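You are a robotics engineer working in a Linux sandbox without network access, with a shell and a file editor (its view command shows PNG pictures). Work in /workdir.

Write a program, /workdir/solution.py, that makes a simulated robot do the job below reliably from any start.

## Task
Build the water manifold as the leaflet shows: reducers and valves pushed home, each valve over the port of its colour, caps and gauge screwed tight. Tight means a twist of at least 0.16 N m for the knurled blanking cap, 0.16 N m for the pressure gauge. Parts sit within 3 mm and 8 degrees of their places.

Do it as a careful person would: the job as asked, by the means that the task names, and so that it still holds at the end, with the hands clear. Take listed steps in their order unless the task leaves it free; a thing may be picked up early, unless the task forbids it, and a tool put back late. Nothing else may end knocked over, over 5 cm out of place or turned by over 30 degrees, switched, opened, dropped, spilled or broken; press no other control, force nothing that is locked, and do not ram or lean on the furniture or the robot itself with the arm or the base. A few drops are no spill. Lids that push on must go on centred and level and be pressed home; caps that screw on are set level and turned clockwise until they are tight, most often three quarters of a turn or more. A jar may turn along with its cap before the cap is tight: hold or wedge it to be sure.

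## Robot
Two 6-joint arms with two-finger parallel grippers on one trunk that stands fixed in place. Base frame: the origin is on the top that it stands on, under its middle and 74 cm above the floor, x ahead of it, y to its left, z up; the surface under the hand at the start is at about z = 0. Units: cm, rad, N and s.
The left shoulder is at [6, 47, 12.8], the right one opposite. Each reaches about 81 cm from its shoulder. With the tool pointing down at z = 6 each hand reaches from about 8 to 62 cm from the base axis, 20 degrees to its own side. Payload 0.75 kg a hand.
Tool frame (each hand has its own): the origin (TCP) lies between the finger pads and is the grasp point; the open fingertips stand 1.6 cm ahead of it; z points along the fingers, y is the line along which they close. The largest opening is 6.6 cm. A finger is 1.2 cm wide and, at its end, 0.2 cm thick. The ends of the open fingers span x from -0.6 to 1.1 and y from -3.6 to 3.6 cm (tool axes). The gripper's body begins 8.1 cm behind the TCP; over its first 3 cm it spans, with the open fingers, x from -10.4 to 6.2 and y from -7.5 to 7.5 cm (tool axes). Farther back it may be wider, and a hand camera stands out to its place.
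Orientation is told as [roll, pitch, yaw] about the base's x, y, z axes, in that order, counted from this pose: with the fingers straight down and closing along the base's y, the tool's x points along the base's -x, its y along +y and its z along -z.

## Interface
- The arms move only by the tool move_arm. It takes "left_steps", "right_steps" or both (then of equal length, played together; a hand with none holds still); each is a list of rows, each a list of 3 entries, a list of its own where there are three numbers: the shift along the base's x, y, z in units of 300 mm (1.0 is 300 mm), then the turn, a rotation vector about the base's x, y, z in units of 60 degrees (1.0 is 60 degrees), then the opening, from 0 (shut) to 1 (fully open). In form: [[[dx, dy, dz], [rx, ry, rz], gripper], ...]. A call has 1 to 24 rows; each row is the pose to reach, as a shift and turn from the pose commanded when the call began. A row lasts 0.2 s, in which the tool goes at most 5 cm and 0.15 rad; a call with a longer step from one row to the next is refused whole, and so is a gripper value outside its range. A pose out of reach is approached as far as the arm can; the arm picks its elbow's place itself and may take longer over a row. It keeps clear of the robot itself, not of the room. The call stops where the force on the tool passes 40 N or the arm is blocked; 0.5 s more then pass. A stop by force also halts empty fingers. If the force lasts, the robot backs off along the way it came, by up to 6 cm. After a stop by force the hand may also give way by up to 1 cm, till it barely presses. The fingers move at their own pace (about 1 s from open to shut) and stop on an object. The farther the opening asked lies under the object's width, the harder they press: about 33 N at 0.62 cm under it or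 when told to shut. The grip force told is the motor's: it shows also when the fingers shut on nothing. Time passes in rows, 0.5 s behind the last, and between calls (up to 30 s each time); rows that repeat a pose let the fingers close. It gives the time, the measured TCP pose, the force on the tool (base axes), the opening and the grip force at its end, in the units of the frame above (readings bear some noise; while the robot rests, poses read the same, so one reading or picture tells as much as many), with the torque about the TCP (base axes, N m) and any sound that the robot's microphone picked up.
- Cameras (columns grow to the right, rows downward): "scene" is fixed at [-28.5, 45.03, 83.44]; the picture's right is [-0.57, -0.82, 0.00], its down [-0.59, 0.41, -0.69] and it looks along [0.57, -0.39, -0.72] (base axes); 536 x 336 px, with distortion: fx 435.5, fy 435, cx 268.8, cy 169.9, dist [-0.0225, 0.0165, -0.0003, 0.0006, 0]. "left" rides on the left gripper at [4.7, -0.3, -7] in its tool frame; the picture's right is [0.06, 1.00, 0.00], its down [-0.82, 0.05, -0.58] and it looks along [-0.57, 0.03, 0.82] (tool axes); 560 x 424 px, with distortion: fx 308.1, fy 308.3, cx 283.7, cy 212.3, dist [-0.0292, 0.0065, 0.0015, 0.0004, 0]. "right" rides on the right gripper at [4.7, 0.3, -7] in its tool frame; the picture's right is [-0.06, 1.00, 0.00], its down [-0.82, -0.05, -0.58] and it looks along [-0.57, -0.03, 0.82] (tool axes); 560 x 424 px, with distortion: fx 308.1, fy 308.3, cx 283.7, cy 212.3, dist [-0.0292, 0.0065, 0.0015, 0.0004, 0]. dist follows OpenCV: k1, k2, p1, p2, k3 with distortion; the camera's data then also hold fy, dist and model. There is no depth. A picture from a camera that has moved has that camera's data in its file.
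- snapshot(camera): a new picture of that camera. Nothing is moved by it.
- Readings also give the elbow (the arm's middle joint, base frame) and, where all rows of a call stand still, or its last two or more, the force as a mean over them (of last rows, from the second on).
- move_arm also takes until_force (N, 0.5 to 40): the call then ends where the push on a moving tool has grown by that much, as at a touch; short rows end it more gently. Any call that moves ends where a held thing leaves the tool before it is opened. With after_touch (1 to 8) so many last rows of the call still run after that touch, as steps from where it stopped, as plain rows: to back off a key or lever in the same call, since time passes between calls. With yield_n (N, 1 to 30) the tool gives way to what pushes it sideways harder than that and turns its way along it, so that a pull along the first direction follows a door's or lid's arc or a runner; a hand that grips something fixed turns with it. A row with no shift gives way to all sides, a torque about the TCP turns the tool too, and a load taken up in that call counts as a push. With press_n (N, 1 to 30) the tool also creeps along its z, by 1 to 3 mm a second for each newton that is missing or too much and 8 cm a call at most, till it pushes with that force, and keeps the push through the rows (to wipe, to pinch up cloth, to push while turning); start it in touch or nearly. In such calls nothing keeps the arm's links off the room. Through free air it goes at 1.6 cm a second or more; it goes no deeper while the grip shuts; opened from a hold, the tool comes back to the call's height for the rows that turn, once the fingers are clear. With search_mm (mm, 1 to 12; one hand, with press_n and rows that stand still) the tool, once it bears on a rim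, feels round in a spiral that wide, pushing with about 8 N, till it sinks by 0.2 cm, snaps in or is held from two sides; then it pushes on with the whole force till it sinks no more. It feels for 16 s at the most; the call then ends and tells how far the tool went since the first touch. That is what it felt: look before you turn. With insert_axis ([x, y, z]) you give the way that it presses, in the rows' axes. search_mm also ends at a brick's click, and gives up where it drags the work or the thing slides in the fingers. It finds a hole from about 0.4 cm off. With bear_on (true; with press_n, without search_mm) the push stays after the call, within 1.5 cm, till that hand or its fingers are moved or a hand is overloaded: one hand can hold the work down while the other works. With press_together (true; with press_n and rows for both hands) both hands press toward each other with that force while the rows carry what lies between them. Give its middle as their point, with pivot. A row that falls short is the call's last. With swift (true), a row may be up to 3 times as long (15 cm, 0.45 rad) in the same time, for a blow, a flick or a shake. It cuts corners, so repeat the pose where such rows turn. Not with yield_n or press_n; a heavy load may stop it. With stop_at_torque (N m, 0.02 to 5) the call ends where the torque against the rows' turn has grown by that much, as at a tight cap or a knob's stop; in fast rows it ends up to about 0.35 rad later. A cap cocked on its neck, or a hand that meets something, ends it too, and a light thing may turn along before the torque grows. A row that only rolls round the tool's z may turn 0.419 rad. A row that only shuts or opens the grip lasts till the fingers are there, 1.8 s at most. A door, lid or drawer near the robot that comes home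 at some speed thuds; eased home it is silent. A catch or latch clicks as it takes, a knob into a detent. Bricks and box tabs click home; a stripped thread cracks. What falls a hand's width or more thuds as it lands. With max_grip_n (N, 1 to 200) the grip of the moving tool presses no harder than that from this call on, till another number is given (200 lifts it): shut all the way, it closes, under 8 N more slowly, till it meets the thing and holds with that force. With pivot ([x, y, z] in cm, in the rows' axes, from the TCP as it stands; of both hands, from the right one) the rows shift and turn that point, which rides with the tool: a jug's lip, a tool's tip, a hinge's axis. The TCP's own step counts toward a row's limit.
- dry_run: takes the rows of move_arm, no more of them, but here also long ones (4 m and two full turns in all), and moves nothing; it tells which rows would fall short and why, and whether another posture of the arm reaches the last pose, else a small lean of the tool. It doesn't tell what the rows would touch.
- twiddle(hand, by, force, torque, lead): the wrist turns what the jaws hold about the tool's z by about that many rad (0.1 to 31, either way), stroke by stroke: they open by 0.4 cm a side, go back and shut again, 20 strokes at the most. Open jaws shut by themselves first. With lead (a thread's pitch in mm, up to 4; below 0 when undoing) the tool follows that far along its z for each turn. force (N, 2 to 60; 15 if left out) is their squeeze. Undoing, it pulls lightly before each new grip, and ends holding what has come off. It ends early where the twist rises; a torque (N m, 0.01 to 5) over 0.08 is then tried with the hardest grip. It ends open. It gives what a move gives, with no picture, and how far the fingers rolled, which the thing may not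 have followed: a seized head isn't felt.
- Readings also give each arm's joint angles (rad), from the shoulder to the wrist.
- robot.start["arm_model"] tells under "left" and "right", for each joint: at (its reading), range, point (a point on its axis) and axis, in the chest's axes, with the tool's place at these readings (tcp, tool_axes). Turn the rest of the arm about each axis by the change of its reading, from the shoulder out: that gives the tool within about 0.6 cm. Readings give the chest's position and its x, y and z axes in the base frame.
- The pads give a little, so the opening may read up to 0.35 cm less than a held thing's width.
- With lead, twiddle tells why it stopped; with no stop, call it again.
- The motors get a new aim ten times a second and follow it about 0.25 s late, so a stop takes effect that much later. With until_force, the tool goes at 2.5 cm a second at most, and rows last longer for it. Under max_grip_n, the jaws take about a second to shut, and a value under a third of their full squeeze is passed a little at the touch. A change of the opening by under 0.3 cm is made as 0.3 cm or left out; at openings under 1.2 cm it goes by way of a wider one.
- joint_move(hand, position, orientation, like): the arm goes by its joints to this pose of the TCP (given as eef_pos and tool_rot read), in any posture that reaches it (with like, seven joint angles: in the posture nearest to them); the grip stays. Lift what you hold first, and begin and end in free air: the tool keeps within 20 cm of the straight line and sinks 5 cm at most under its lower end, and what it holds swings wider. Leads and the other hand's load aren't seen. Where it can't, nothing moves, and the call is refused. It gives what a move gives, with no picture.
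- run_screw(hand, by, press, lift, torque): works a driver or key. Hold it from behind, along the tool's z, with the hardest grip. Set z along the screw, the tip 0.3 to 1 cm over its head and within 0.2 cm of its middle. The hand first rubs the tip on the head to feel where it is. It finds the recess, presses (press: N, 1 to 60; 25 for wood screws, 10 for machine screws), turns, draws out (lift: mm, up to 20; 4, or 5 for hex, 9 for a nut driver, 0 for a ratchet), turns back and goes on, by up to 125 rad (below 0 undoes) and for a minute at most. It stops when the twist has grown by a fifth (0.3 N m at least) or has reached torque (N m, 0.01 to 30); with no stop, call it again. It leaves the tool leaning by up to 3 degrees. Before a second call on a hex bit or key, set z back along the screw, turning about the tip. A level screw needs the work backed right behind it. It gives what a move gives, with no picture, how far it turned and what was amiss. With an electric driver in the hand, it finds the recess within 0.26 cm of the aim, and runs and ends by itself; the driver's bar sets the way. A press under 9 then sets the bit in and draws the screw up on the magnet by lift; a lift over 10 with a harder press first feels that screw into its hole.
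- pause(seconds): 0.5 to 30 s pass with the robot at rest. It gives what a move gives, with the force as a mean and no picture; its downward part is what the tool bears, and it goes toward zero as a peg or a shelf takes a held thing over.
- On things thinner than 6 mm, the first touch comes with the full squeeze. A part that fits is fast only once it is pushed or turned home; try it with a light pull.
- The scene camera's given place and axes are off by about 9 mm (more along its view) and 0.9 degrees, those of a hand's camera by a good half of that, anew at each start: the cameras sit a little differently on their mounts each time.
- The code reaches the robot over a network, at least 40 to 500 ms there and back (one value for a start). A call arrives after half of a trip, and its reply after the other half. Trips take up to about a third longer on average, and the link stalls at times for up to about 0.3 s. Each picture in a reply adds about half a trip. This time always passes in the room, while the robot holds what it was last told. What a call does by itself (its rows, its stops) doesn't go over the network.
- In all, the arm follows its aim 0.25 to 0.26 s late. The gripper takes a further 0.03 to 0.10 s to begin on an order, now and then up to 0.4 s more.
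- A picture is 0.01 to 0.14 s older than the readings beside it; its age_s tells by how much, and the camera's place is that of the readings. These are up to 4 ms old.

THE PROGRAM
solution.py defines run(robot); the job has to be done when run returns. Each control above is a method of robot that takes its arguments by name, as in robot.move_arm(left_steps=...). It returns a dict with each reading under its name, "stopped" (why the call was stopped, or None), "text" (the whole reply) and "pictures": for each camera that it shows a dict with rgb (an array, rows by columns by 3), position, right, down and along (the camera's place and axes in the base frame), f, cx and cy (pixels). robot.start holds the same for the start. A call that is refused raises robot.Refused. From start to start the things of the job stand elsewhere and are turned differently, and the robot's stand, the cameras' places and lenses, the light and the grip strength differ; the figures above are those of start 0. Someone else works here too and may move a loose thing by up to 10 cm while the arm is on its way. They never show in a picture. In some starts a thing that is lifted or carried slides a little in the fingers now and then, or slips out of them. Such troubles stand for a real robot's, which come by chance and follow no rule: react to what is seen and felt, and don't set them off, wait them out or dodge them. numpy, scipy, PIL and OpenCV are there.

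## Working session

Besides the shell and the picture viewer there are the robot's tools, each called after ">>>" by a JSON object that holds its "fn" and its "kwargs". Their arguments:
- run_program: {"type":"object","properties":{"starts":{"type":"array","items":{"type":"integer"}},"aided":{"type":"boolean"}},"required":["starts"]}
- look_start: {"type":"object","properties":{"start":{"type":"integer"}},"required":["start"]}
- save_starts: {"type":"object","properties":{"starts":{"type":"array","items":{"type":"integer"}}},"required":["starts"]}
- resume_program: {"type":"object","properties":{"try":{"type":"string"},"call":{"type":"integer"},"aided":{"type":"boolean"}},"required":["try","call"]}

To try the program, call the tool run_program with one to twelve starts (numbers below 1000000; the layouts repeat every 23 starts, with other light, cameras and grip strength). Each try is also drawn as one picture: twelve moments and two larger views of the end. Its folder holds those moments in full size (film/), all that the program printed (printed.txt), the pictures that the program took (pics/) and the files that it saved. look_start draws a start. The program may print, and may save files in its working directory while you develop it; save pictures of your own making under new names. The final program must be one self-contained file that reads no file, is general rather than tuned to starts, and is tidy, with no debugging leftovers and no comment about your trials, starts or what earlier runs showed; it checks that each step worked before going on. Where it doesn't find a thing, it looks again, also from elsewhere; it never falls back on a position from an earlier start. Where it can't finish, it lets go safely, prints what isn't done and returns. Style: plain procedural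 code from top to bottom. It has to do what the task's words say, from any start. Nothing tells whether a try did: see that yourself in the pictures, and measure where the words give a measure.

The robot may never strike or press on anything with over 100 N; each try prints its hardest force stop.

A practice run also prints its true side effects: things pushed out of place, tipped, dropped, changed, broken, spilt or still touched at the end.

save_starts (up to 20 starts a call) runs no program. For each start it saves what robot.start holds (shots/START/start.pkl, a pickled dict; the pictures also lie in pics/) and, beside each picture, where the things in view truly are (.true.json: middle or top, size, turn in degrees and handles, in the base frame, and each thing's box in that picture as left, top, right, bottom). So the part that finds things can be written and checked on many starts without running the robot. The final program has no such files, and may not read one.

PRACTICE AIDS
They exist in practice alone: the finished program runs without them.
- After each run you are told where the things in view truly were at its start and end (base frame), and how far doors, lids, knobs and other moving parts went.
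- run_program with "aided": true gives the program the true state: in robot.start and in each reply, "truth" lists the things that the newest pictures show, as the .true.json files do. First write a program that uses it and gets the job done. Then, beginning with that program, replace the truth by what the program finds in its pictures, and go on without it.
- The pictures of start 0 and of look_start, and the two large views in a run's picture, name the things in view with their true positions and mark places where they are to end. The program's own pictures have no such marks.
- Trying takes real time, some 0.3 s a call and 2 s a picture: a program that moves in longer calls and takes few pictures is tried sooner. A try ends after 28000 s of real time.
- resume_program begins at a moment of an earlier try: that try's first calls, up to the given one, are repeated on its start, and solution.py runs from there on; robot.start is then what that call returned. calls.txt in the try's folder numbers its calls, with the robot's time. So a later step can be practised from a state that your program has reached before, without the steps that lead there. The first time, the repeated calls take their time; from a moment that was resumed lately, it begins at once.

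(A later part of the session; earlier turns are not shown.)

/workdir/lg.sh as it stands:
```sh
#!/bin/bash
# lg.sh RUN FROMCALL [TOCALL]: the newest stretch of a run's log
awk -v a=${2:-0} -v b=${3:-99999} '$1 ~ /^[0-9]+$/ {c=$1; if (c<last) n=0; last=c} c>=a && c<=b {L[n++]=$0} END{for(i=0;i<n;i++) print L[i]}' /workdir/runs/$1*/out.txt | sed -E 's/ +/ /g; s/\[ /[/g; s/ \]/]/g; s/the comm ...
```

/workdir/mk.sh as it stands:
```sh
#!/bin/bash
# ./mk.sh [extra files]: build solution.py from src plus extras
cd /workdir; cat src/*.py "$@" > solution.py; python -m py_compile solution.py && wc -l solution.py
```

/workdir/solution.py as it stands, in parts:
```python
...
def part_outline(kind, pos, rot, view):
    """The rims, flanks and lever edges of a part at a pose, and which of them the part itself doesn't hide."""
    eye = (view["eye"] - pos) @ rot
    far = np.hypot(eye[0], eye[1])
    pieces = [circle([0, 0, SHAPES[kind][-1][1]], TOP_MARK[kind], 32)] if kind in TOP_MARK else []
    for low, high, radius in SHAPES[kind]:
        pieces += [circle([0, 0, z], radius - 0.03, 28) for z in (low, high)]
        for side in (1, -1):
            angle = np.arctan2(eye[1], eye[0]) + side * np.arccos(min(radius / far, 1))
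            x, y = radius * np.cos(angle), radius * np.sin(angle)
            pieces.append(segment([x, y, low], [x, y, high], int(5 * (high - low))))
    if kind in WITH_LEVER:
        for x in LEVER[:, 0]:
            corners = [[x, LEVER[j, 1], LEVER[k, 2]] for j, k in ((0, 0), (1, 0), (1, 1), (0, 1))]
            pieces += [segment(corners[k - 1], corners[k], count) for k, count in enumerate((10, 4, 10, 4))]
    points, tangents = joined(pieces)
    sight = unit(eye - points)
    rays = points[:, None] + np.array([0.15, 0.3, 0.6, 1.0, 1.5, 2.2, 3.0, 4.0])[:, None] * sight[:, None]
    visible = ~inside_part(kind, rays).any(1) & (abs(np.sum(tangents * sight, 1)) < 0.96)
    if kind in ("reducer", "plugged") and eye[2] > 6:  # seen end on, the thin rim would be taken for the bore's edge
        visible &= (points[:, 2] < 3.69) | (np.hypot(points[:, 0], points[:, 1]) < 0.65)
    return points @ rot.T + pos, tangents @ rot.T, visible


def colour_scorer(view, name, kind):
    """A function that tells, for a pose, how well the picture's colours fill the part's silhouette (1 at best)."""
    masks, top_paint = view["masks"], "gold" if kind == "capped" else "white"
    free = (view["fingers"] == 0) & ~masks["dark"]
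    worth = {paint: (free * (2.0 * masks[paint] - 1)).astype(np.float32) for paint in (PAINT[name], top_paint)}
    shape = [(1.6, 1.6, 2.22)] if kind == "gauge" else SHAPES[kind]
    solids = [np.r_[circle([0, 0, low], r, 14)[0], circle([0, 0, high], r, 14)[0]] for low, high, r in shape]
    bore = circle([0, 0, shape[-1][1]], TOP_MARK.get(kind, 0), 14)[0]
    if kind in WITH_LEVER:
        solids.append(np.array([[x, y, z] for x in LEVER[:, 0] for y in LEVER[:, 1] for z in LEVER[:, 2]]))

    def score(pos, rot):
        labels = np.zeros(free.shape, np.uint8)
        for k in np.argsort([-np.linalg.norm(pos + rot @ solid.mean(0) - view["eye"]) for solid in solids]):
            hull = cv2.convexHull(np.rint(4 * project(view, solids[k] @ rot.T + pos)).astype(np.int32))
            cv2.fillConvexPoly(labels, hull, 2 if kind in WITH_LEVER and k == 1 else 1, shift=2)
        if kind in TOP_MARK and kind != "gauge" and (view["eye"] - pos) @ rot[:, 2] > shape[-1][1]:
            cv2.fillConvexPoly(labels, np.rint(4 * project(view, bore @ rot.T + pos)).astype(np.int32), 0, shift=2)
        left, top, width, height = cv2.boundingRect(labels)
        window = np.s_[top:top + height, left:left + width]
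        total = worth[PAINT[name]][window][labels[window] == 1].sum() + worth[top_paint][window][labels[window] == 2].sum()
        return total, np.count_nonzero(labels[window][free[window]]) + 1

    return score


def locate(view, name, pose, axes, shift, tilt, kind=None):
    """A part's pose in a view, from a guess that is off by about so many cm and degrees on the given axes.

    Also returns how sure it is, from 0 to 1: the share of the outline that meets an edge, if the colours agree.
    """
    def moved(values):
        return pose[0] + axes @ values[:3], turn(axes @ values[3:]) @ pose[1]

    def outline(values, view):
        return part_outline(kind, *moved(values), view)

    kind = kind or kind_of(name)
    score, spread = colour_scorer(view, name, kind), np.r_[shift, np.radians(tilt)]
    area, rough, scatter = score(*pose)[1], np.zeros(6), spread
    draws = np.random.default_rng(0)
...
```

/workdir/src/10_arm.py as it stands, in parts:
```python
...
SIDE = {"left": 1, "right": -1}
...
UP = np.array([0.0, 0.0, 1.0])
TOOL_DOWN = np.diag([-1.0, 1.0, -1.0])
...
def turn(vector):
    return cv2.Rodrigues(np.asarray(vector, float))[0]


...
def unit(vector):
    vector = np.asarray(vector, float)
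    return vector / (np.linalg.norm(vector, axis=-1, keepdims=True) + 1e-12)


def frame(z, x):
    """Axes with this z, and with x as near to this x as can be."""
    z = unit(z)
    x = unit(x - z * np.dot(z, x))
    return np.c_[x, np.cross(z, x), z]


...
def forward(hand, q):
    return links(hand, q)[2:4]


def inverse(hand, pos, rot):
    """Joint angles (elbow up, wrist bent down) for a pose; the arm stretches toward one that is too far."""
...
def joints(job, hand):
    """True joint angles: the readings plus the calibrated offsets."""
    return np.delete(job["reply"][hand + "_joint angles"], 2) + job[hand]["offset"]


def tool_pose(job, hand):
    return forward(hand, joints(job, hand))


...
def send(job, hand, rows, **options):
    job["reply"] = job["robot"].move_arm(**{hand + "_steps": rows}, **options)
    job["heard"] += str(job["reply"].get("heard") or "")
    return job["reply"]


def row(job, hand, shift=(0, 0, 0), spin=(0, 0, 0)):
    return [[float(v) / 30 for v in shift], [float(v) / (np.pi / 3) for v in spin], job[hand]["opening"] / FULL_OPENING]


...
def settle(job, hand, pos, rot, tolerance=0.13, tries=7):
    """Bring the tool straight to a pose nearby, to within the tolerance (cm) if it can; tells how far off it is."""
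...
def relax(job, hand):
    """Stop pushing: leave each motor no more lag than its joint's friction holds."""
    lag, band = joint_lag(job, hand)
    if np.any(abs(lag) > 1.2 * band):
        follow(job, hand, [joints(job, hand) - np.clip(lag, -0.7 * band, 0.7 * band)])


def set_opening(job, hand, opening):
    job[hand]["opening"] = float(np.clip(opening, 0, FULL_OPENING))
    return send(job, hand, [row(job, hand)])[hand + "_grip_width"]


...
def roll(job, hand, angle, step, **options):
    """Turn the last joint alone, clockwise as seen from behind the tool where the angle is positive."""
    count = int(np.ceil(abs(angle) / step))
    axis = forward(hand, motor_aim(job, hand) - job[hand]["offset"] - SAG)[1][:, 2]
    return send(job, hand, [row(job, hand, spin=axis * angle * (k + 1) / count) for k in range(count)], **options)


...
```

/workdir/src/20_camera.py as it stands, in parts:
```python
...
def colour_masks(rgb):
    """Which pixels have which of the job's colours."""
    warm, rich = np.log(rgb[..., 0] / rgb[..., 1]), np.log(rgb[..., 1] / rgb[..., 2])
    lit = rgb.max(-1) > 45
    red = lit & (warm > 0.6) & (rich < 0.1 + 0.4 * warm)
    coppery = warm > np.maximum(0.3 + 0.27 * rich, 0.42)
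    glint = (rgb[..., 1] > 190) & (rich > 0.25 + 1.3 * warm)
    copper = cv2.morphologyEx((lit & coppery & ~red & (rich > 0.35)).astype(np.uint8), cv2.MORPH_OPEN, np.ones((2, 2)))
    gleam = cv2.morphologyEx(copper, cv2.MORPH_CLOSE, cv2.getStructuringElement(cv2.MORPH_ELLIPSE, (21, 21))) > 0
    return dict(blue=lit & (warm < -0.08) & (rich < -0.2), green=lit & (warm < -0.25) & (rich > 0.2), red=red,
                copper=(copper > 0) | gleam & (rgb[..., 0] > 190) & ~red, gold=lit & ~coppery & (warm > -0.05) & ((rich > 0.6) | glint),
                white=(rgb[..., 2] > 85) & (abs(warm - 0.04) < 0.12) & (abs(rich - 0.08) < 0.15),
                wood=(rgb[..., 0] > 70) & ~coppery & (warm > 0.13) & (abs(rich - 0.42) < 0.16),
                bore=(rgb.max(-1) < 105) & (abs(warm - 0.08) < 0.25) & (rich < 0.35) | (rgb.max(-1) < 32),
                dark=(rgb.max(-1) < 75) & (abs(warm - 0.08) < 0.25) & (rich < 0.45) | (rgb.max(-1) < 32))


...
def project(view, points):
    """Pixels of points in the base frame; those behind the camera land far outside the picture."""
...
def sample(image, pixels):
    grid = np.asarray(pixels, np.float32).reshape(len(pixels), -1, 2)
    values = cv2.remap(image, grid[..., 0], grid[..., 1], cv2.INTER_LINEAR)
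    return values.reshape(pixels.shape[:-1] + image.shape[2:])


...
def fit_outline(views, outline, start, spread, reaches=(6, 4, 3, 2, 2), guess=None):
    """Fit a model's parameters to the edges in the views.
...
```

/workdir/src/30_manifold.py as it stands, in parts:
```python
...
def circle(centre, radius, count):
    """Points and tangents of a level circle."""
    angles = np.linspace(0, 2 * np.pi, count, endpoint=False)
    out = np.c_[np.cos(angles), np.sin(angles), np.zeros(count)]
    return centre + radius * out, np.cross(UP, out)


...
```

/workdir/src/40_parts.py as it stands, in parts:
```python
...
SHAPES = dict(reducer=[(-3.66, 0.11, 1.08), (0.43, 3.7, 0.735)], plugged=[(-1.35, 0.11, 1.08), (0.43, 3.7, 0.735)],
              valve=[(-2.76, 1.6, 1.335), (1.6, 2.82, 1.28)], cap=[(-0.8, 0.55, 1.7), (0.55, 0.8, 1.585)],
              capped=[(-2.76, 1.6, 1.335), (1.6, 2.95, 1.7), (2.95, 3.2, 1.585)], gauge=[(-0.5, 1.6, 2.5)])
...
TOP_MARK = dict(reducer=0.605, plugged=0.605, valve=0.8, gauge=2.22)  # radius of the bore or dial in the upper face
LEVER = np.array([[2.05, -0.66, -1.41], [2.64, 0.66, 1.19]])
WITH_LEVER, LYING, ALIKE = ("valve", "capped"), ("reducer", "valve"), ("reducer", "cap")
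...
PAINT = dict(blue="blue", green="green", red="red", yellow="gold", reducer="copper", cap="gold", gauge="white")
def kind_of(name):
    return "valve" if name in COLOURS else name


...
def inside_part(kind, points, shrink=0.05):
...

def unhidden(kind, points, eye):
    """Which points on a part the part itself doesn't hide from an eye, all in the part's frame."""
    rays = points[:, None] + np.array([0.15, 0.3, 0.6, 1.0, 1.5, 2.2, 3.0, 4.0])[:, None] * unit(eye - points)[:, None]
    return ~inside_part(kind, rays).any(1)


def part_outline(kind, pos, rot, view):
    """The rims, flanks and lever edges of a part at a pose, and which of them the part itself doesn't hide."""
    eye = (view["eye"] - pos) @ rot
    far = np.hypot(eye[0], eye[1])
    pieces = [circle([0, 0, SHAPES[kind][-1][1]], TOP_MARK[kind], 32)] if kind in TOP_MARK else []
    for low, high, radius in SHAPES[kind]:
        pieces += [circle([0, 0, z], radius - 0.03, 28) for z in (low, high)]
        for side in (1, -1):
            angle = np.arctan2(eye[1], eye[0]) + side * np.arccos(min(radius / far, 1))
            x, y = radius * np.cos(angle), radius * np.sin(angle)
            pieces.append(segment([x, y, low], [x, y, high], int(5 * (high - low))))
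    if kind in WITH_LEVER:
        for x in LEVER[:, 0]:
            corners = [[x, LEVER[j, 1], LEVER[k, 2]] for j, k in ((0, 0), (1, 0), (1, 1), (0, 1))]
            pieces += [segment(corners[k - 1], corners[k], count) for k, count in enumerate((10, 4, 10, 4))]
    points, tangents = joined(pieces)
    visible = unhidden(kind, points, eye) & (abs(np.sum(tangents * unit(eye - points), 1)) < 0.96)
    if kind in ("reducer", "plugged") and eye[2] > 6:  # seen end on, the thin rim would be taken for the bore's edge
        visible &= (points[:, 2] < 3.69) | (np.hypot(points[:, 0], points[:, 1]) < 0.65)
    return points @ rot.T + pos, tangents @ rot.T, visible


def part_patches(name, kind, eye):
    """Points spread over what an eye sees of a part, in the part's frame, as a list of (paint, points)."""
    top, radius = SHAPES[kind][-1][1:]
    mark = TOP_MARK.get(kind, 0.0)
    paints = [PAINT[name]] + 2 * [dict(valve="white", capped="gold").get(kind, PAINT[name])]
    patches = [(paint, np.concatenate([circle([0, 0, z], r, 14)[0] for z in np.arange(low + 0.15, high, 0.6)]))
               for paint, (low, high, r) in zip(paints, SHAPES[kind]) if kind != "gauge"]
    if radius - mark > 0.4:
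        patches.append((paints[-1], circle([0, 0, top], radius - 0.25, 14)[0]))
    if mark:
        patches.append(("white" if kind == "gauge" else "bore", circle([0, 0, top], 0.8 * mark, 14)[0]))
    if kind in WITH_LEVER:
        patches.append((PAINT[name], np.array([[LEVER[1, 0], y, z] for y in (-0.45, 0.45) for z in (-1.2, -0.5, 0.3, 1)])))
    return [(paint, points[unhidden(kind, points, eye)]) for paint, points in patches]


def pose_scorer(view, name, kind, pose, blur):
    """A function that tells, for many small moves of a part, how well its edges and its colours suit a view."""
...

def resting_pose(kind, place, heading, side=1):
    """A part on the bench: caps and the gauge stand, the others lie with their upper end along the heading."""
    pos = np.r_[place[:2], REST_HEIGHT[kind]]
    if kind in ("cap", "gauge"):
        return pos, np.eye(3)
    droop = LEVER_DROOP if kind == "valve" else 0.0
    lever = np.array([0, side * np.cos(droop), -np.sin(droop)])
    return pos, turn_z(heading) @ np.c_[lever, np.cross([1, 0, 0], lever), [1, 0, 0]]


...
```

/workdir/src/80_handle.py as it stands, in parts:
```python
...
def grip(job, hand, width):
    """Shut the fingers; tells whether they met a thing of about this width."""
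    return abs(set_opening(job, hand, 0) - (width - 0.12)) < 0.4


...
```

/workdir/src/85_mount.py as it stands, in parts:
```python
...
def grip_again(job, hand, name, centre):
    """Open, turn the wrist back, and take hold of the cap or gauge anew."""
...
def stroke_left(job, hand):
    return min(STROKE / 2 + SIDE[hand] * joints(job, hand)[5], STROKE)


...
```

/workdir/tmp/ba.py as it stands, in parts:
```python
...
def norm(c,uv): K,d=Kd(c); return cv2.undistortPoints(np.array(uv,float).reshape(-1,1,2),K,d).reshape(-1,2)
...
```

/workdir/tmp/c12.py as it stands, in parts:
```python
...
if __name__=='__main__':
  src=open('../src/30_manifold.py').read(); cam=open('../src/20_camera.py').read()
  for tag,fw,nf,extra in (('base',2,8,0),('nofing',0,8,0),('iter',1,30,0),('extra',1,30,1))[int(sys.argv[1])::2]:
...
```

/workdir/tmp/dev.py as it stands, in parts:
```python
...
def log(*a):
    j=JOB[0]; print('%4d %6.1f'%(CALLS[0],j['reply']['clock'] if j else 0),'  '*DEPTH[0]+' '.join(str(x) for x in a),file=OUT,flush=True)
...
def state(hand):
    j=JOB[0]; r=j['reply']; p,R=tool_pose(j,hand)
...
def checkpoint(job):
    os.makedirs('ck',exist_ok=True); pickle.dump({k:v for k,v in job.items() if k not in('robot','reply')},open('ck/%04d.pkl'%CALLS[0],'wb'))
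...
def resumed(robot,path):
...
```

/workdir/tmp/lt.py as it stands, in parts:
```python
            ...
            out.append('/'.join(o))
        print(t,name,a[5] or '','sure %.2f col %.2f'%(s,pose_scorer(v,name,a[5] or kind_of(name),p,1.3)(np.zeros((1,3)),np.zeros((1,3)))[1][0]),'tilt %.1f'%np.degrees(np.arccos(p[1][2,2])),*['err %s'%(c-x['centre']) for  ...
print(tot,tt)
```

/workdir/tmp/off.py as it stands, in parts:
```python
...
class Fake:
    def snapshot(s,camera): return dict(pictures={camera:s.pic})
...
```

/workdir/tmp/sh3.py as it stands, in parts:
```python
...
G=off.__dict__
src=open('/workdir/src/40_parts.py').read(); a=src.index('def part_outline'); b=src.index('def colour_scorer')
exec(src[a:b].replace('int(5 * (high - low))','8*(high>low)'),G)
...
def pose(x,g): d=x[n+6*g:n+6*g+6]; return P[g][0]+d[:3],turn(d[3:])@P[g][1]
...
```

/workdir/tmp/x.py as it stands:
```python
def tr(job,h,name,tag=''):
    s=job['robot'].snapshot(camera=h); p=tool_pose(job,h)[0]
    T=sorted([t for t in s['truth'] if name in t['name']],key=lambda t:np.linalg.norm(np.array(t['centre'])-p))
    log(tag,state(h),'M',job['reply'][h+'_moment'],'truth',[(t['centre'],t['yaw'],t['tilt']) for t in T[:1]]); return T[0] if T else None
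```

```bash
cd /workdir && python - <<'EOF'
p='src/40_parts.py'; s=open(p).read()
s=s.replace('''def unhidden(kind, points, eye):
    """Which points on a part the part itself doesn't hide from an eye, all in the part's frame."""
    rays = points[:, None] + np.array([0.15, 0.3, 0.6, 1.0, 1.5, 2.2, 3.0, 4.0])[:, None] * unit(eye - points)[:, None]
    return ~inside_part(kind, rays).any(1)


''','')
s=s.replace('''    visible = unhidden(kind, points, eye) & (abs(np.sum(tangents * unit(eye - points), 1)) < 0.96)
''','''    sight = unit(eye - points)
    rays = points[:, None] + np.array([0.15, 0.3, 0.6, 1.0, 1.5, 2.2, 3.0, 4.0])[:, None] * sight[:, None]
    visible = ~inside_part(kind, rays).any(1) & (abs(np.sum(tangents * sight, 1)) < 0.96)
''')
a=s.index('def part_patches'); b=s.index('def resting_pose')
s=s[:a]+'''def colour_scorer(view, name, kind):
    """A function that tells, for a pose, by how many pixels the part's colours prevail in its silhouette, and of how many."""
    free = (view["fingers"] == 0) & ~view["masks"]["dark"]
    body, top = (free * (2.0 * view["masks"][paint] - 1) for paint in (PAINT[name], "gold" if kind == "capped" else "white"))
    shape = [(1.6, 1.6, 2.22)] if kind == "gauge" else SHAPES[kind]
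    solids = [(np.r_[circle([0, 0, low], radius, 14)[0], circle([0, 0, high], radius, 14)[0]], 2 if k and kind in WITH_LEVER else 1)
              for k, (low, high, radius) in enumerate(shape)]
    if kind in WITH_LEVER:
        solids.append((np.array(list(itertools.product(*LEVER.T))), 1))
    if kind in TOP_MARK and kind != "gauge":
        solids.append((circle([0, 0, shape[-1][1]], TOP_MARK[kind], 14)[0], 0))

    def score(pos, rot):
        labels, eye = np.zeros(free.shape, np.uint8), (view["eye"] - pos) @ rot
        for corners, paint in sorted(solids, key=lambda solid: -np.linalg.norm(solid[0].mean(0) - eye)):
            hull = cv2.convexHull(np.rint(4 * project(view, corners @ rot.T + pos)).astype(np.int32))
            cv2.fillConvexPoly(labels, hull, paint, shift=2)
        column, line, width, height = cv2.boundingRect(labels)
        window = np.s_[line:line + height, column:column + width]
        labels = labels[window]
        return body[window][labels == 1].sum() + top[window][labels == 2].sum(), np.count_nonzero(labels[free[window]]) + 1

    return score


def edge_scorer(view, kind, pose, blur):
    """A function that tells, for many small shifts and turns of a part at once, how well its outline lies on edges."""
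    points, tangents, visible = part_outline(kind, *pose, view)
    points, tangents = points[visible], tangents[visible]
    nx, ny = (unit(project(view, points + 0.01 * tangents) - project(view, points))[:, ::-1] * [1, -1]).T
    smooth = cv2.GaussianBlur(np.sqrt(view["rgb"]), (0, 0), blur)
    gx, gy = (cv2.Sobel(smooth, -1, dx, 1 - dx) * blur / 8 for dx in (1, 0))
    slopes = np.dstack([np.sum(a * b, 2) for a, b in ((gx, gx), (gx, gy), (gy, gy))])
    slopes[view["fingers"] > 0] = 0.03, 0, 0.03

    def score(shifts, turns):
        moved = (points - pose[0]) @ Rotation.from_rotvec(-turns).as_matrix() + (pose[0] + shifts)[:, None]
        across = np.sum(sample(slopes, project(view, moved)) * np.c_[nx * nx, 2 * nx * ny, ny * ny], 2)
        return np.mean(across / (across + 0.08), 1)

    return score


def best_guess(rate, spread, count):
    """The values with the highest rating, sought by drawing ever closer round the best so far."""
    draws, centre, scatter = np.random.default_rng(0), np.zeros(len(spread)), 1.2 * spread
    for _ in range(6):
        tries = np.r_[[centre], centre + scatter * draws.standard_normal((count, len(spread)))]
        best = tries[np.argsort(0.003 * np.sum((tries / spread) ** 2, 1) - rate(tries))[:8]]
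        centre, scatter = best[0], 0.6 * best.std(0) + 0.3 * scatter
    return centre


def locate(view, name, pose, axes, shift, tilt, kind=None):
    """A part's pose in a view, from a guess that is off by about so many cm and degrees on the given axes.

    Also returns how sure it is, from 0 to 1: the share of the outline that meets an edge, if the colours agree.
    """
    def moved(values):
        return pose[0] + axes @ values[:3], turn(axes @ values[3:]) @ pose[1]

    def outline(values, view):
        return part_outline(kind, *moved(values), view)

    kind, spread = kind or kind_of(name), np.r_[shift, np.radians(tilt)]
    colours, edges = colour_scorer(view, name, kind), edge_scorer(view, kind, pose, 2.0)
    area, fits = colours(*pose)[1], [(-9.0, pose, 0.0)]
    for guess in (best_guess(lambda tries: [colours(*moved(values))[0] / area for values in tries], spread, 70),
                  best_guess(lambda tries: edges(tries[:, :3] @ axes.T, tries[:, 3:] @ axes.T), spread, 1200), np.zeros(6)):
        values, share, met = fit_outline([view], outline, np.zeros(6), spread, (5, 3, 2, 2), guess)
        agreement = np.divide(*colours(*moved(values)))
        if met > 15 and agreement > -0.2:
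            fits.append((share + 0.3 * agreement - 0.003 * np.sum((values / spread) ** 2), moved(values), share))
    return max(fits, key=lambda fit: fit[0])[1:]


'''+s[b:]
open(p,'w').write(s)
p='src/20_camera.py'; s=open(p).read()
s=s.replace('''                bore=(rgb.max(-1) < 105) & (abs(warm - 0.08) < 0.25) & (rich < 0.35) | (rgb.max(-1) < 32),
''','')
open(p,'w').write(s)
p='tmp/lt.py'; s=open(p).read()
s=s.replace("pose_scorer(v,name,a[5] or kind_of(name),p,1.3)(np.zeros((1,3)),np.zeros((1,3)))[1][0]","np.divide(*colour_scorer(v,name,a[5] or kind_of(name))(*p))")
open(p,'w').write(s)
EOF
cd tmp; python lt.py 032_start11 > l1.txt & python lt.py 027_start11 > l2.txt; wait; cat l1.txt l2.txt | cut -c1-120
```

```text
163 reducer  sure 0.95 col 0.65 tilt 2.2 err [-0.39  0.27  0.24] 0.01 0.03 0.01 0.04 0.01 0.04
175 reducer plugged sure 0.86 col 0.47 tilt 0.9 err [-0.37  0.28  0.11] 0.13 0.10 0.06 0.13 0.20 0.09
181 green  sure 0.80 col 0.84 tilt 90.2 err [-0.28  0.3  -0.03] 0.03 0.01 0.00 0.02 0.04 0.02
184 green  sure 0.77 col 0.84 tilt 90.4 err [-0.28  0.29 -0.01] 0.00 0.02 0.01 0.01 0.01 0.01
193 green  sure 0.73 col 0.80 tilt 91.5 err [-0.3   0.27  0.02] 0.00 0.00 0.00 0.00 0.00 0.00
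197 green  sure 0.75 col 0.88 tilt 44.8 err [-0.29  0.21 -0.  ] 0.00 0.00 0.00 0.01 0.01 0.00
200 green  sure 0.76 col 0.56 tilt 42.8 err [-0.05  0.08 -0.28] 0.04 0.03 0.03 0.03 0.03 0.04
202 green  sure 0.76 col 0.63 tilt 43.1 err [-0.08  0.06 -0.27] 0.00 0.04 0.06 0.03 0.03 0.06
212 green  sure 0.75 col 0.41 tilt 1.2 err [-0.08  0.06 -0.14] 0.00 0.01 0.00 0.00 0.01 0.05
212 reducer plugged sure 0.65 col 0.20 tilt 1.0 err [-0.42  0.22  0.25] 0.10 0.08 0.17 0.01 0.11 0.02
225 green  sure 0.79 col 0.59 tilt 1.2 err [-0.12  0.18 -0.09] 0.02 0.07 0.08 0.06 0.05 0.08
229 cap  sure 0.78 col 0.90 tilt 0.0 err [-0.33  0.25 -0.03] 0.01 0.08 0.04 0.06 0.00 0.01
232 cap  sure 0.77 col 0.94 tilt 0.0 err [-0.28  0.25  0.04] 0.00 0.02 0.01 0.05 0.01 0.05
237 cap  sure 0.69 col 0.95 tilt 2.0 err [-0.29  0.31  0.02] 0.08 0.31 0.03 0.00 0.03 0.03
239 cap  sure 0.71 col 0.93 tilt 0.8 err [-0.26  0.36 -0.07] 0.01 0.03 0.01 0.01 0.04 0.01
239 green  sure 0.74 col 0.36 tilt 2.2 err [-0.28  0.31 -0.03] 0.04 0.04 0.10 0.12 0.06 0.04
[1. 0.] [104.35   0.  ]
81 gauge  sure 0.69 col 0.92 tilt 0.6 err [-0.32  0.32  0.09] 0.00 0.00 0.00 0.00 0.00 0.00
136 reducer  sure 0.88 col 0.93 tilt 90.0 err [-0.42  0.2  -0.02] 0.01 0.01 0.00 0.01 0.05 0.00
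139 reducer  sure 0.74 col 0.98 tilt 90.0 err [-0.41  0.13 -0.07] 0.02 0.02 0.01 0.04 0.08 0.00
145 reducer  sure 0.71 col 0.90 tilt 89.4 err [-0.38  0.18 -0.05] 0.00 0.00 0.03 0.01 0.01 0.00
148 reducer  sure 0.80 col 0.85 tilt 44.9 err [-0.16  0.08  0.07] 0.00 0.00 0.00 0.01 0.01 0.02
152 reducer  sure 0.80 col 0.52 tilt 46.0 err [-0.34 -0.3   0.46] 0.03 0.02 0.02 0.01 0.02 0.04
154 reducer  sure 0.80 col 0.57 tilt 45.8 err [-0.42 -0.15  0.31] 0.53 0.49 0.51 0.53 0.04 0.01
163 reducer  sure 0.91 col 0.64 tilt 2.1 err [-0.43  0.35  0.18] 0.01 0.01 0.01 0.00 0.02 0.05
181 reducer plugged sure 0.73 col 0.44 tilt 1.0 err [-0.3   0.25 -0.04] 0.03 0.05 0.07 0.06 0.12 0.10
183 reducer plugged sure 0.80 col 0.46 tilt 1.0 err [-0.31  0.26 -0.06] 0.08 0.09 0.10 0.03 0.09 0.03
188 green  sure 0.83 col 0.84 tilt 90.2 err [-0.29  0.29 -0.02] 0.02 0.05 0.04 0.04 0.04 0.02
191 green  sure 0.64 col 0.85 tilt 90.4 err [-0.28  0.3  -0.03] 0.02 0.00 0.01 0.01 0.03 0.03
196 green  sure 0.73 col 0.81 tilt 91.5 err [-0.21  0.23  0.04] 0.01 0.00 0.00 0.00 0.00 0.01
200 green  sure 0.76 col 0.87 tilt 44.9 err [-0.25  0.33 -0.  ] 0.00 0.00 0.00 0.00 0.01 0.00
203 green  sure 0.76 col 0.56 tilt 43.5 err [-0.09  0.04 -0.26] 0.02 0.03 0.02 0.05 0.01 0.13
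205 green  sure 0.75 col 0.64 tilt 43.7 err [-0.1   0.08 -0.28] 0.08 0.09 0.03 0.04 0.08 0.06
213 green  sure 0.79 col 0.51 tilt 2.2 err [-0.13  0.1  -0.16] 0.00 0.00 0.00 0.01 0.00 0.01
213 reducer plugged sure 0.56 col 0.20 tilt 1.2 err [-0.28  0.16 -0.06] 0.04 0.17 0.04 0.17 0.11 0.03
215 green  sure 0.77 col 0.47 tilt 2.7 err [-0.02  0.11 -0.11] 0.01 0.02 0.02 0.02 0.01 0.02
215 reducer plugged sure 0.67 col 0.27 tilt 1.7 err [-0.22  0.16 -0.09] 0.12 0.36 0.44 0.04 0.12 0.40
217 green  sure 0.77 col 0.47 tilt 1.6 err [-0.04  0.09 -0.16] 0.01 0.02 0.01 0.00 0.01 0.01
217 reducer plugged sure 0.58 col 0.18 tilt 1.4 err [-0.33  0.15 -0.08] 0.03 0.16 0.07 0.05 0.05 0.08
[7. 0.] [143.89   0.  ]
```

```bash
cd /workdir && cat >> tmp/x.py <<'EOF'
def cv(job,h,col,tag=''):
    s=job['robot'].snapshot(camera=h); p=tool_pose(job,h)[0]
    c,v=[min([t for t in s['truth'] if n in t['name']],key=lambda t:np.linalg.norm(np.array(t['centre'])-p),default=None) for n in('blanking',col+' valve')]
    log(tag,state(h),'M',job['reply'][h+'_moment'],*(['cap',c['centre'],'valve',v['centre'],v['yaw'],'tilt',v['tilt'],'rel',(c['yaw']-v['yaw']+180)%360-180] if c and v else []))
EOF
cat > tmp/e.py <<'EOF'
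def regrip_at(job,h,centre,q5):
    pos=np.r_[centre[:2],16.9]; relax(job,h); set_opening(job,h,4.8); settle(job,h,pos,frame(-UP,tool_pose(job,h)[1][:,0]),.25)
    roll(job,h,SIDE[h]*(joints(job,h)[5]-q5)+1e-3,.4); q=inverse(h,pos,TOOL_DOWN); settle(job,h,pos,forward(h,np.r_[q[:5],q5])[1]); grip(job,h,3.2)
def run(robot):
    job=resumed(robot,'/workdir/runs/032_start11/ck/0292.pkl'); h='right'; CALLS[0]=293; c=np.array([22.7,1.27,16])
    try:
        cv(job,h,'green')
        for k in range(4):
            r=roll(job,h,min(2.3,stroke_left(job,h)),.1,stop_at_torque=.06); cv(job,h,'green')
            if r['stopped']: break
            if stroke_left(job,h)<.3: grip_again(job,h,'cap',c)
        regrip_at(job,h,c,-.2); checkpoint(job); cv(job,h,'green')
        for k in range(5): roll(job,h,.06,.06); cv(job,h,'green','plain')
        y=tool_pose(job,h)[1][:,1]
        for d in (.6,.5,.5):
            send(job,h,[row(job,h,y*d)]*3); cv(job,h,'green','wedge')
            for k in range(4): roll(job,h,.06,.06); cv(job,h,'green','   ')
        send(job,h,[row(job,h,-y*1.6)]*3); cv(job,h,'green','unwedge')
    except Exception: log(traceback.format_exc())
EOF
./mk.sh tmp/dev.py tmp/x.py tmp/e.py
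```

```text
1692 solution.py
```

>>> {"fn": "resume_program", "kwargs": {"try": "032_start11", "call": 293, "aided": true}}

```text
start 11: the program ran to its end; ended at 695 s after 52 calls; force stops 0; side effects: manifold cap3 is still touched; picture: runs/033_start11/film.png
truly, at the start (base frame, cm): copper reducer middle [35.4, -4.2, 1.1], turned 135.0 degrees; blue valve middle [31.3, -24.2, 1.2], turned -140.0 degrees; knurled blanking cap middle [21.6, 22.7, 0.8], turned 161.0 degrees; copper reducer middle [3.0, 13.1, 1.1], turned 127.0 degrees; green valve middle [7.7, -10.7, 1.2], turned 165.0 degrees; knurled blanking cap middle [10.7, 6.3, 0.8], turned 122.0 degrees; copper reducer middle [35.1, 20.1, 1.1], turned 74.0 degrees; yellow valve middle [38.5, -44.4, 1.2], turned 42.0 degrees; knurled blanking cap middle [28.7, -36.3, 0.8], turned -26.0 degrees; copper reducer middle [29.0, 23.4, 1.1], turned 111.0 degrees; red valve middle [3.6, -22.3, 1.2], turned -57.0 degrees; pressure gauge middle [11.0, -1.8, 1.6], turned 64.0 degrees; leaflet middle [55.8, -14.4, 13.3], turned -84.0 degrees
truly, at the end (base frame, cm): copper reducer middle [35.4, -4.2, 1.1], turned 135.0 degrees; blue valve middle [31.3, -24.2, 1.2], turned -140.0 degrees; knurled blanking cap middle [21.6, 22.7, 0.8], turned 161.0 degrees; copper reducer middle [3.0, 13.1, 1.1], turned 127.0 degrees; green valve middle [22.6, 1.6, 13.3], turned -151.0 degrees; knurled blanking cap middle [10.7, 6.3, 0.8], turned 122.0 degrees; copper reducer middle [35.1, 20.1, 1.1], turned 74.0 degrees; yellow valve middle [38.5, -44.4, 1.2], turned 42.0 degrees; knurled blanking cap middle [22.9, 1.0, 15.8], turned 158.0 degrees; copper reducer middle [23.0, 1.0, 8.7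], turned -83.0 degrees; red valve middle [3.6, -22.3, 1.2], turned -57.0 degrees; pressure gauge middle [23.0, -20.0, 6.6], turned -115.0 degrees; leaflet middle [55.8, -14.4, 13.3], turned -84.0 degrees
```

```bash
cd /workdir && ./lg.sh 033 293 | grep -v ' roll right 0.06'
```

```text
 294 648.9 tcp [22.64 1.36 17.15] z [-0. 0.01] q5 -2.76 F [2 4 0] tw 0.02 w 3.12 M [0.3, -0.07, 0.02] cap [22.9, 0.9, 15.8] valve [22.3, 1.0, 13.3] -97.0 tilt 1 rel 79.0
 295 648.9 reply: stopped in row 23 (right hand): the torque grew by the amount asked; 
 295 658.4 roll right 2.300 0.100 stop_at_torque=0.060 -> STOP:stopped in row 23 (right hand): the torque grew by the amount asked; the commanded pose is [1] tcp [22.59 1.14 17.22] z [0. -0.01] q5 -0.55 F [-2 -
 296 658.4 tcp [22.59 1.14 17.22] z [0. -0.01] q5 -0.55 F [-2 -7 0] tw -0.18 w 3.12 M [0.01, -0.08, -0.18] cap [22.9, 0.9, 15.7] valve [22.3, 1.1, 13.3] -98.0 tilt 1 rel -46.0
 300 663.4 settle right [22.7 1.27 16.9] 0.250 -> 0.124 [2] tcp [22.63 1.33 17.06] z [-0. -0.] q5 -0.55 F [-1 2 0] tw -0.01 w 4.83 
 301 664.5 roll right 0.355 0.400 -> ok [1] tcp [22.73 1.32 16.94] z [-0. -0.] q5 -0.21 F [2 8 1] tw 0.04 w 4.83 
 301 664.5 settle right [22.7 1.27 16.9] -> 0.075 [0] tcp [22.73 1.32 16.94] z [-0. -0.] q5 -0.21 F [2 8 1] tw 0.04 w 4.83 
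 302 665.8 grip right 3.200 -> True [1] tcp [22.59 1.33 16.94] z [-0. -0.] q5 -0.20 F [1 4 1] tw -0.02 w 3.12 
 303 665.8 tcp [22.59 1.33 16.94] z [-0. -0.] q5 -0.20 F [1 4 1] tw -0.02 w 3.12 M [0.0, -0.01, -0.02] cap [23.0, 0.9, 15.7] valve [22.3, 1.1, 13.3] -98.0 tilt 1 rel -46.0
 305 667.0 plain tcp [22.59 1.33 16.94] z [-0. -0.] q5 -0.16 F [-2 -6 0] tw 0.25 w 3.12 M [0.38, -0.1, 0.25] cap [23.0, 0.9, 15.7] valve [22.3, 1.1, 13.3] -99.0 tilt 1 rel -47.0
 307 668.2 plain tcp [22.62 1.32 16.94] z [-0. -0.] q5 -0.10 F [-2 -5 0] tw 0.22 w 3.12 M [0.38, -0.12, 0.22] cap [23.0, 0.9, 15.7] valve [22.3, 1.1, 13.3] -102.0 tilt 1 rel -48.0
 309 669.5 plain tcp [22.63 1.33 16.95] z [-0. -0.] q5 -0.04 F [6 18 8] tw 0.15 w 3.12 M [-0.3, 0.33, 0.15] cap [23.0, 1.0, 15.7] valve [22.4, 1.2, 13.3] -105.0 tilt 1 rel -48.0
 311 670.8 plain tcp [22.63 1.34 16.89] z [-0. -0.] q5 0.02 F [-1 -2 0] tw 0.21 w 3.12 M [0.21, 0.0, 0.21] cap [23.0, 0.9, 15.7] valve [22.4, 1.2, 13.3] -109.0 tilt 1 rel -48.0
 313 672.0 plain tcp [22.64 1.37 16.95] z [-0. 0.] q5 0.08 F [-2 -4 0] tw 0.22 w 3.12 M [0.26, -0.01, 0.22] cap [23.0, 0.9, 15.7] valve [22.4, 1.2, 13.3] -112.0 tilt 1 rel -48.0
 315 673.7 wedge tcp [22.61 1.34 16.95] z [0. -0.] q5 0.09 F [-3 -11 -2] tw 0.22 w 3.12 M [0.4, -0.05, 0.22] cap [23.0, 0.9, 15.7] valve [22.4, 1.2, 13.3] -113.0 tilt 1 rel -48.0
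 317 675.0 tcp [22.62 1.35 16.85] z [0.01 -0.01] q5 0.15 F [-1 -5 0] tw 0.19 w 3.12 M [0.1, 0.04, 0.19] cap [23.0, 1.0, 15.7] valve [22.4, 1.3, 13.3] -116.0 tilt 1 rel -48.0
 319 676.2 tcp [22.55 1.35 16.88] z [0.01 -0.01] q5 0.21 F [-3 -13 -2] tw 0.23 w 3.12 M [0.39, -0.04, 0.23] cap [22.9, 1.0, 15.7] valve [22.4, 1.3, 13.3] -120.0 tilt 1 rel -47.0
 321 677.6 tcp [22.51 1.36 16.88] z [0.01 -0.01] q5 0.27 F [-2 -10 -1] tw 0.20 w 3.12 M [0.22, -0.02, 0.2] cap [22.9, 1.0, 15.7] valve [22.4, 1.3, 13.3] -123.0 tilt 1 rel -48.0
 323 678.9 tcp [22.55 1.35 16.88] z [0.01 -0.01] q5 0.33 F [0 -4 0] tw 0.20 w 3.12 M [0.06, -0.12, 0.2] cap [22.9, 1.0, 15.7] valve [22.4, 1.4, 13.3] -127.0 tilt 1 rel -47.0
 325 680.5 wedge tcp [22.54 1.39 16.94] z [0.02 -0.01] q5 0.35 F [-1 -8 0] tw 0.25 w 3.12 M [0.12, 0.04, 0.25] cap [22.9, 1.0, 15.7] valve [22.4, 1.4, 13.3] -127.0 tilt 1 rel -48.0
 327 681.8 tcp [22.53 1.35 16.89] z [0.01 -0.01] q5 0.40 F [-2 -15 -3] tw 0.24 w 3.12 M [0.3, -0.15, 0.25] cap [22.9, 1.0, 15.7] valve [22.4, 1.4, 13.3] -130.0 tilt 1 rel -48.0
 329 683.1 tcp [22.53 1.35 16.89] z [0.01 -0.01] q5 0.46 F [-2 -11 0] tw 0.20 w 3.12 M [0.13, -0.13, 0.2] cap [22.9, 1.0, 15.7] valve [22.5, 1.5, 13.3] -134.0 tilt 1 rel -48.0
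 331 684.3 tcp [22.54 1.39 16.95] z [0.01 -0.01] q5 0.52 F [-1 -8 -1] tw 0.20 w 3.12 M [0.22, -0.15, 0.2] cap [22.9, 1.0, 15.7] valve [22.5, 1.5, 13.3] -137.0 tilt 1 rel -48.0
 333 685.6 tcp [22.54 1.37 16.95] z [0.02 -0.01] q5 0.58 F [-1 -12 -1] tw 0.20 w 3.12 M [0.26, -0.21, 0.21] cap [22.9, 1.0, 15.7] valve [22.5, 1.5, 13.3] -141.0 tilt 2 rel -48.0
 335 687.2 wedge tcp [22.54 1.37 16.91] z [0.02 -0.01] q5 0.60 F [-3 -19 -3] tw 0.22 w 3.12 M [0.33, -0.1, 0.23] cap [22.9, 1.0, 15.8] valve [22.5, 1.5, 13.3] -141.0 tilt 2 rel -48.0
 337 688.5 tcp [22.52 1.36 16.94] z [0.02 -0.01] q5 0.65 F [-3 -19 -5] tw 0.25 w 3.12 M [0.36, -0.12, 0.26] cap [22.8, 1.0, 15.8] valve [22.5, 1.5, 13.3] -143.0 tilt 2 rel -49.0
 339 689.8 tcp [22.55 1.39 16.94] z [0.02 -0.01] q5 0.72 F [4 5 3] tw 0.21 w 3.12 M [-0.35, 0.2, 0.2] cap [22.8, 1.0, 15.8] valve [22.5, 1.6, 13.3] -146.0 tilt 2 rel -50.0
 341 691.0 tcp [22.45 1.42 16.94] z [0.02 -0.01] q5 0.77 F [2 -5 0] tw 0.24 w 3.12 M [0.18, 0.07, 0.24] cap [22.8, 1.0, 15.8] valve [22.6, 1.6, 13.3] -148.0 tilt 2 rel -51.0
 343 692.2 tcp [22.49 1.41 16.94] z [0.02 -0.01] q5 0.83 F [3 -4 0] tw 0.21 w 3.12 M [0.08, 0.07, 0.21] cap [22.9, 1.0, 15.8] valve [22.6, 1.6, 13.3] -151.0 tilt 2 rel -51.0
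 345 693.9 unwedge tcp [22.56 1.41 16.91] z [0.02 -0.01] q5 0.83 F [4 18 8] tw -0.04 w 3.12 M [-0.43, 0.04, -0.05] cap [22.9, 1.0, 15.8] valve [22.6, 1.6, 13.3] -151.0 tilt 1 rel -51.0
```

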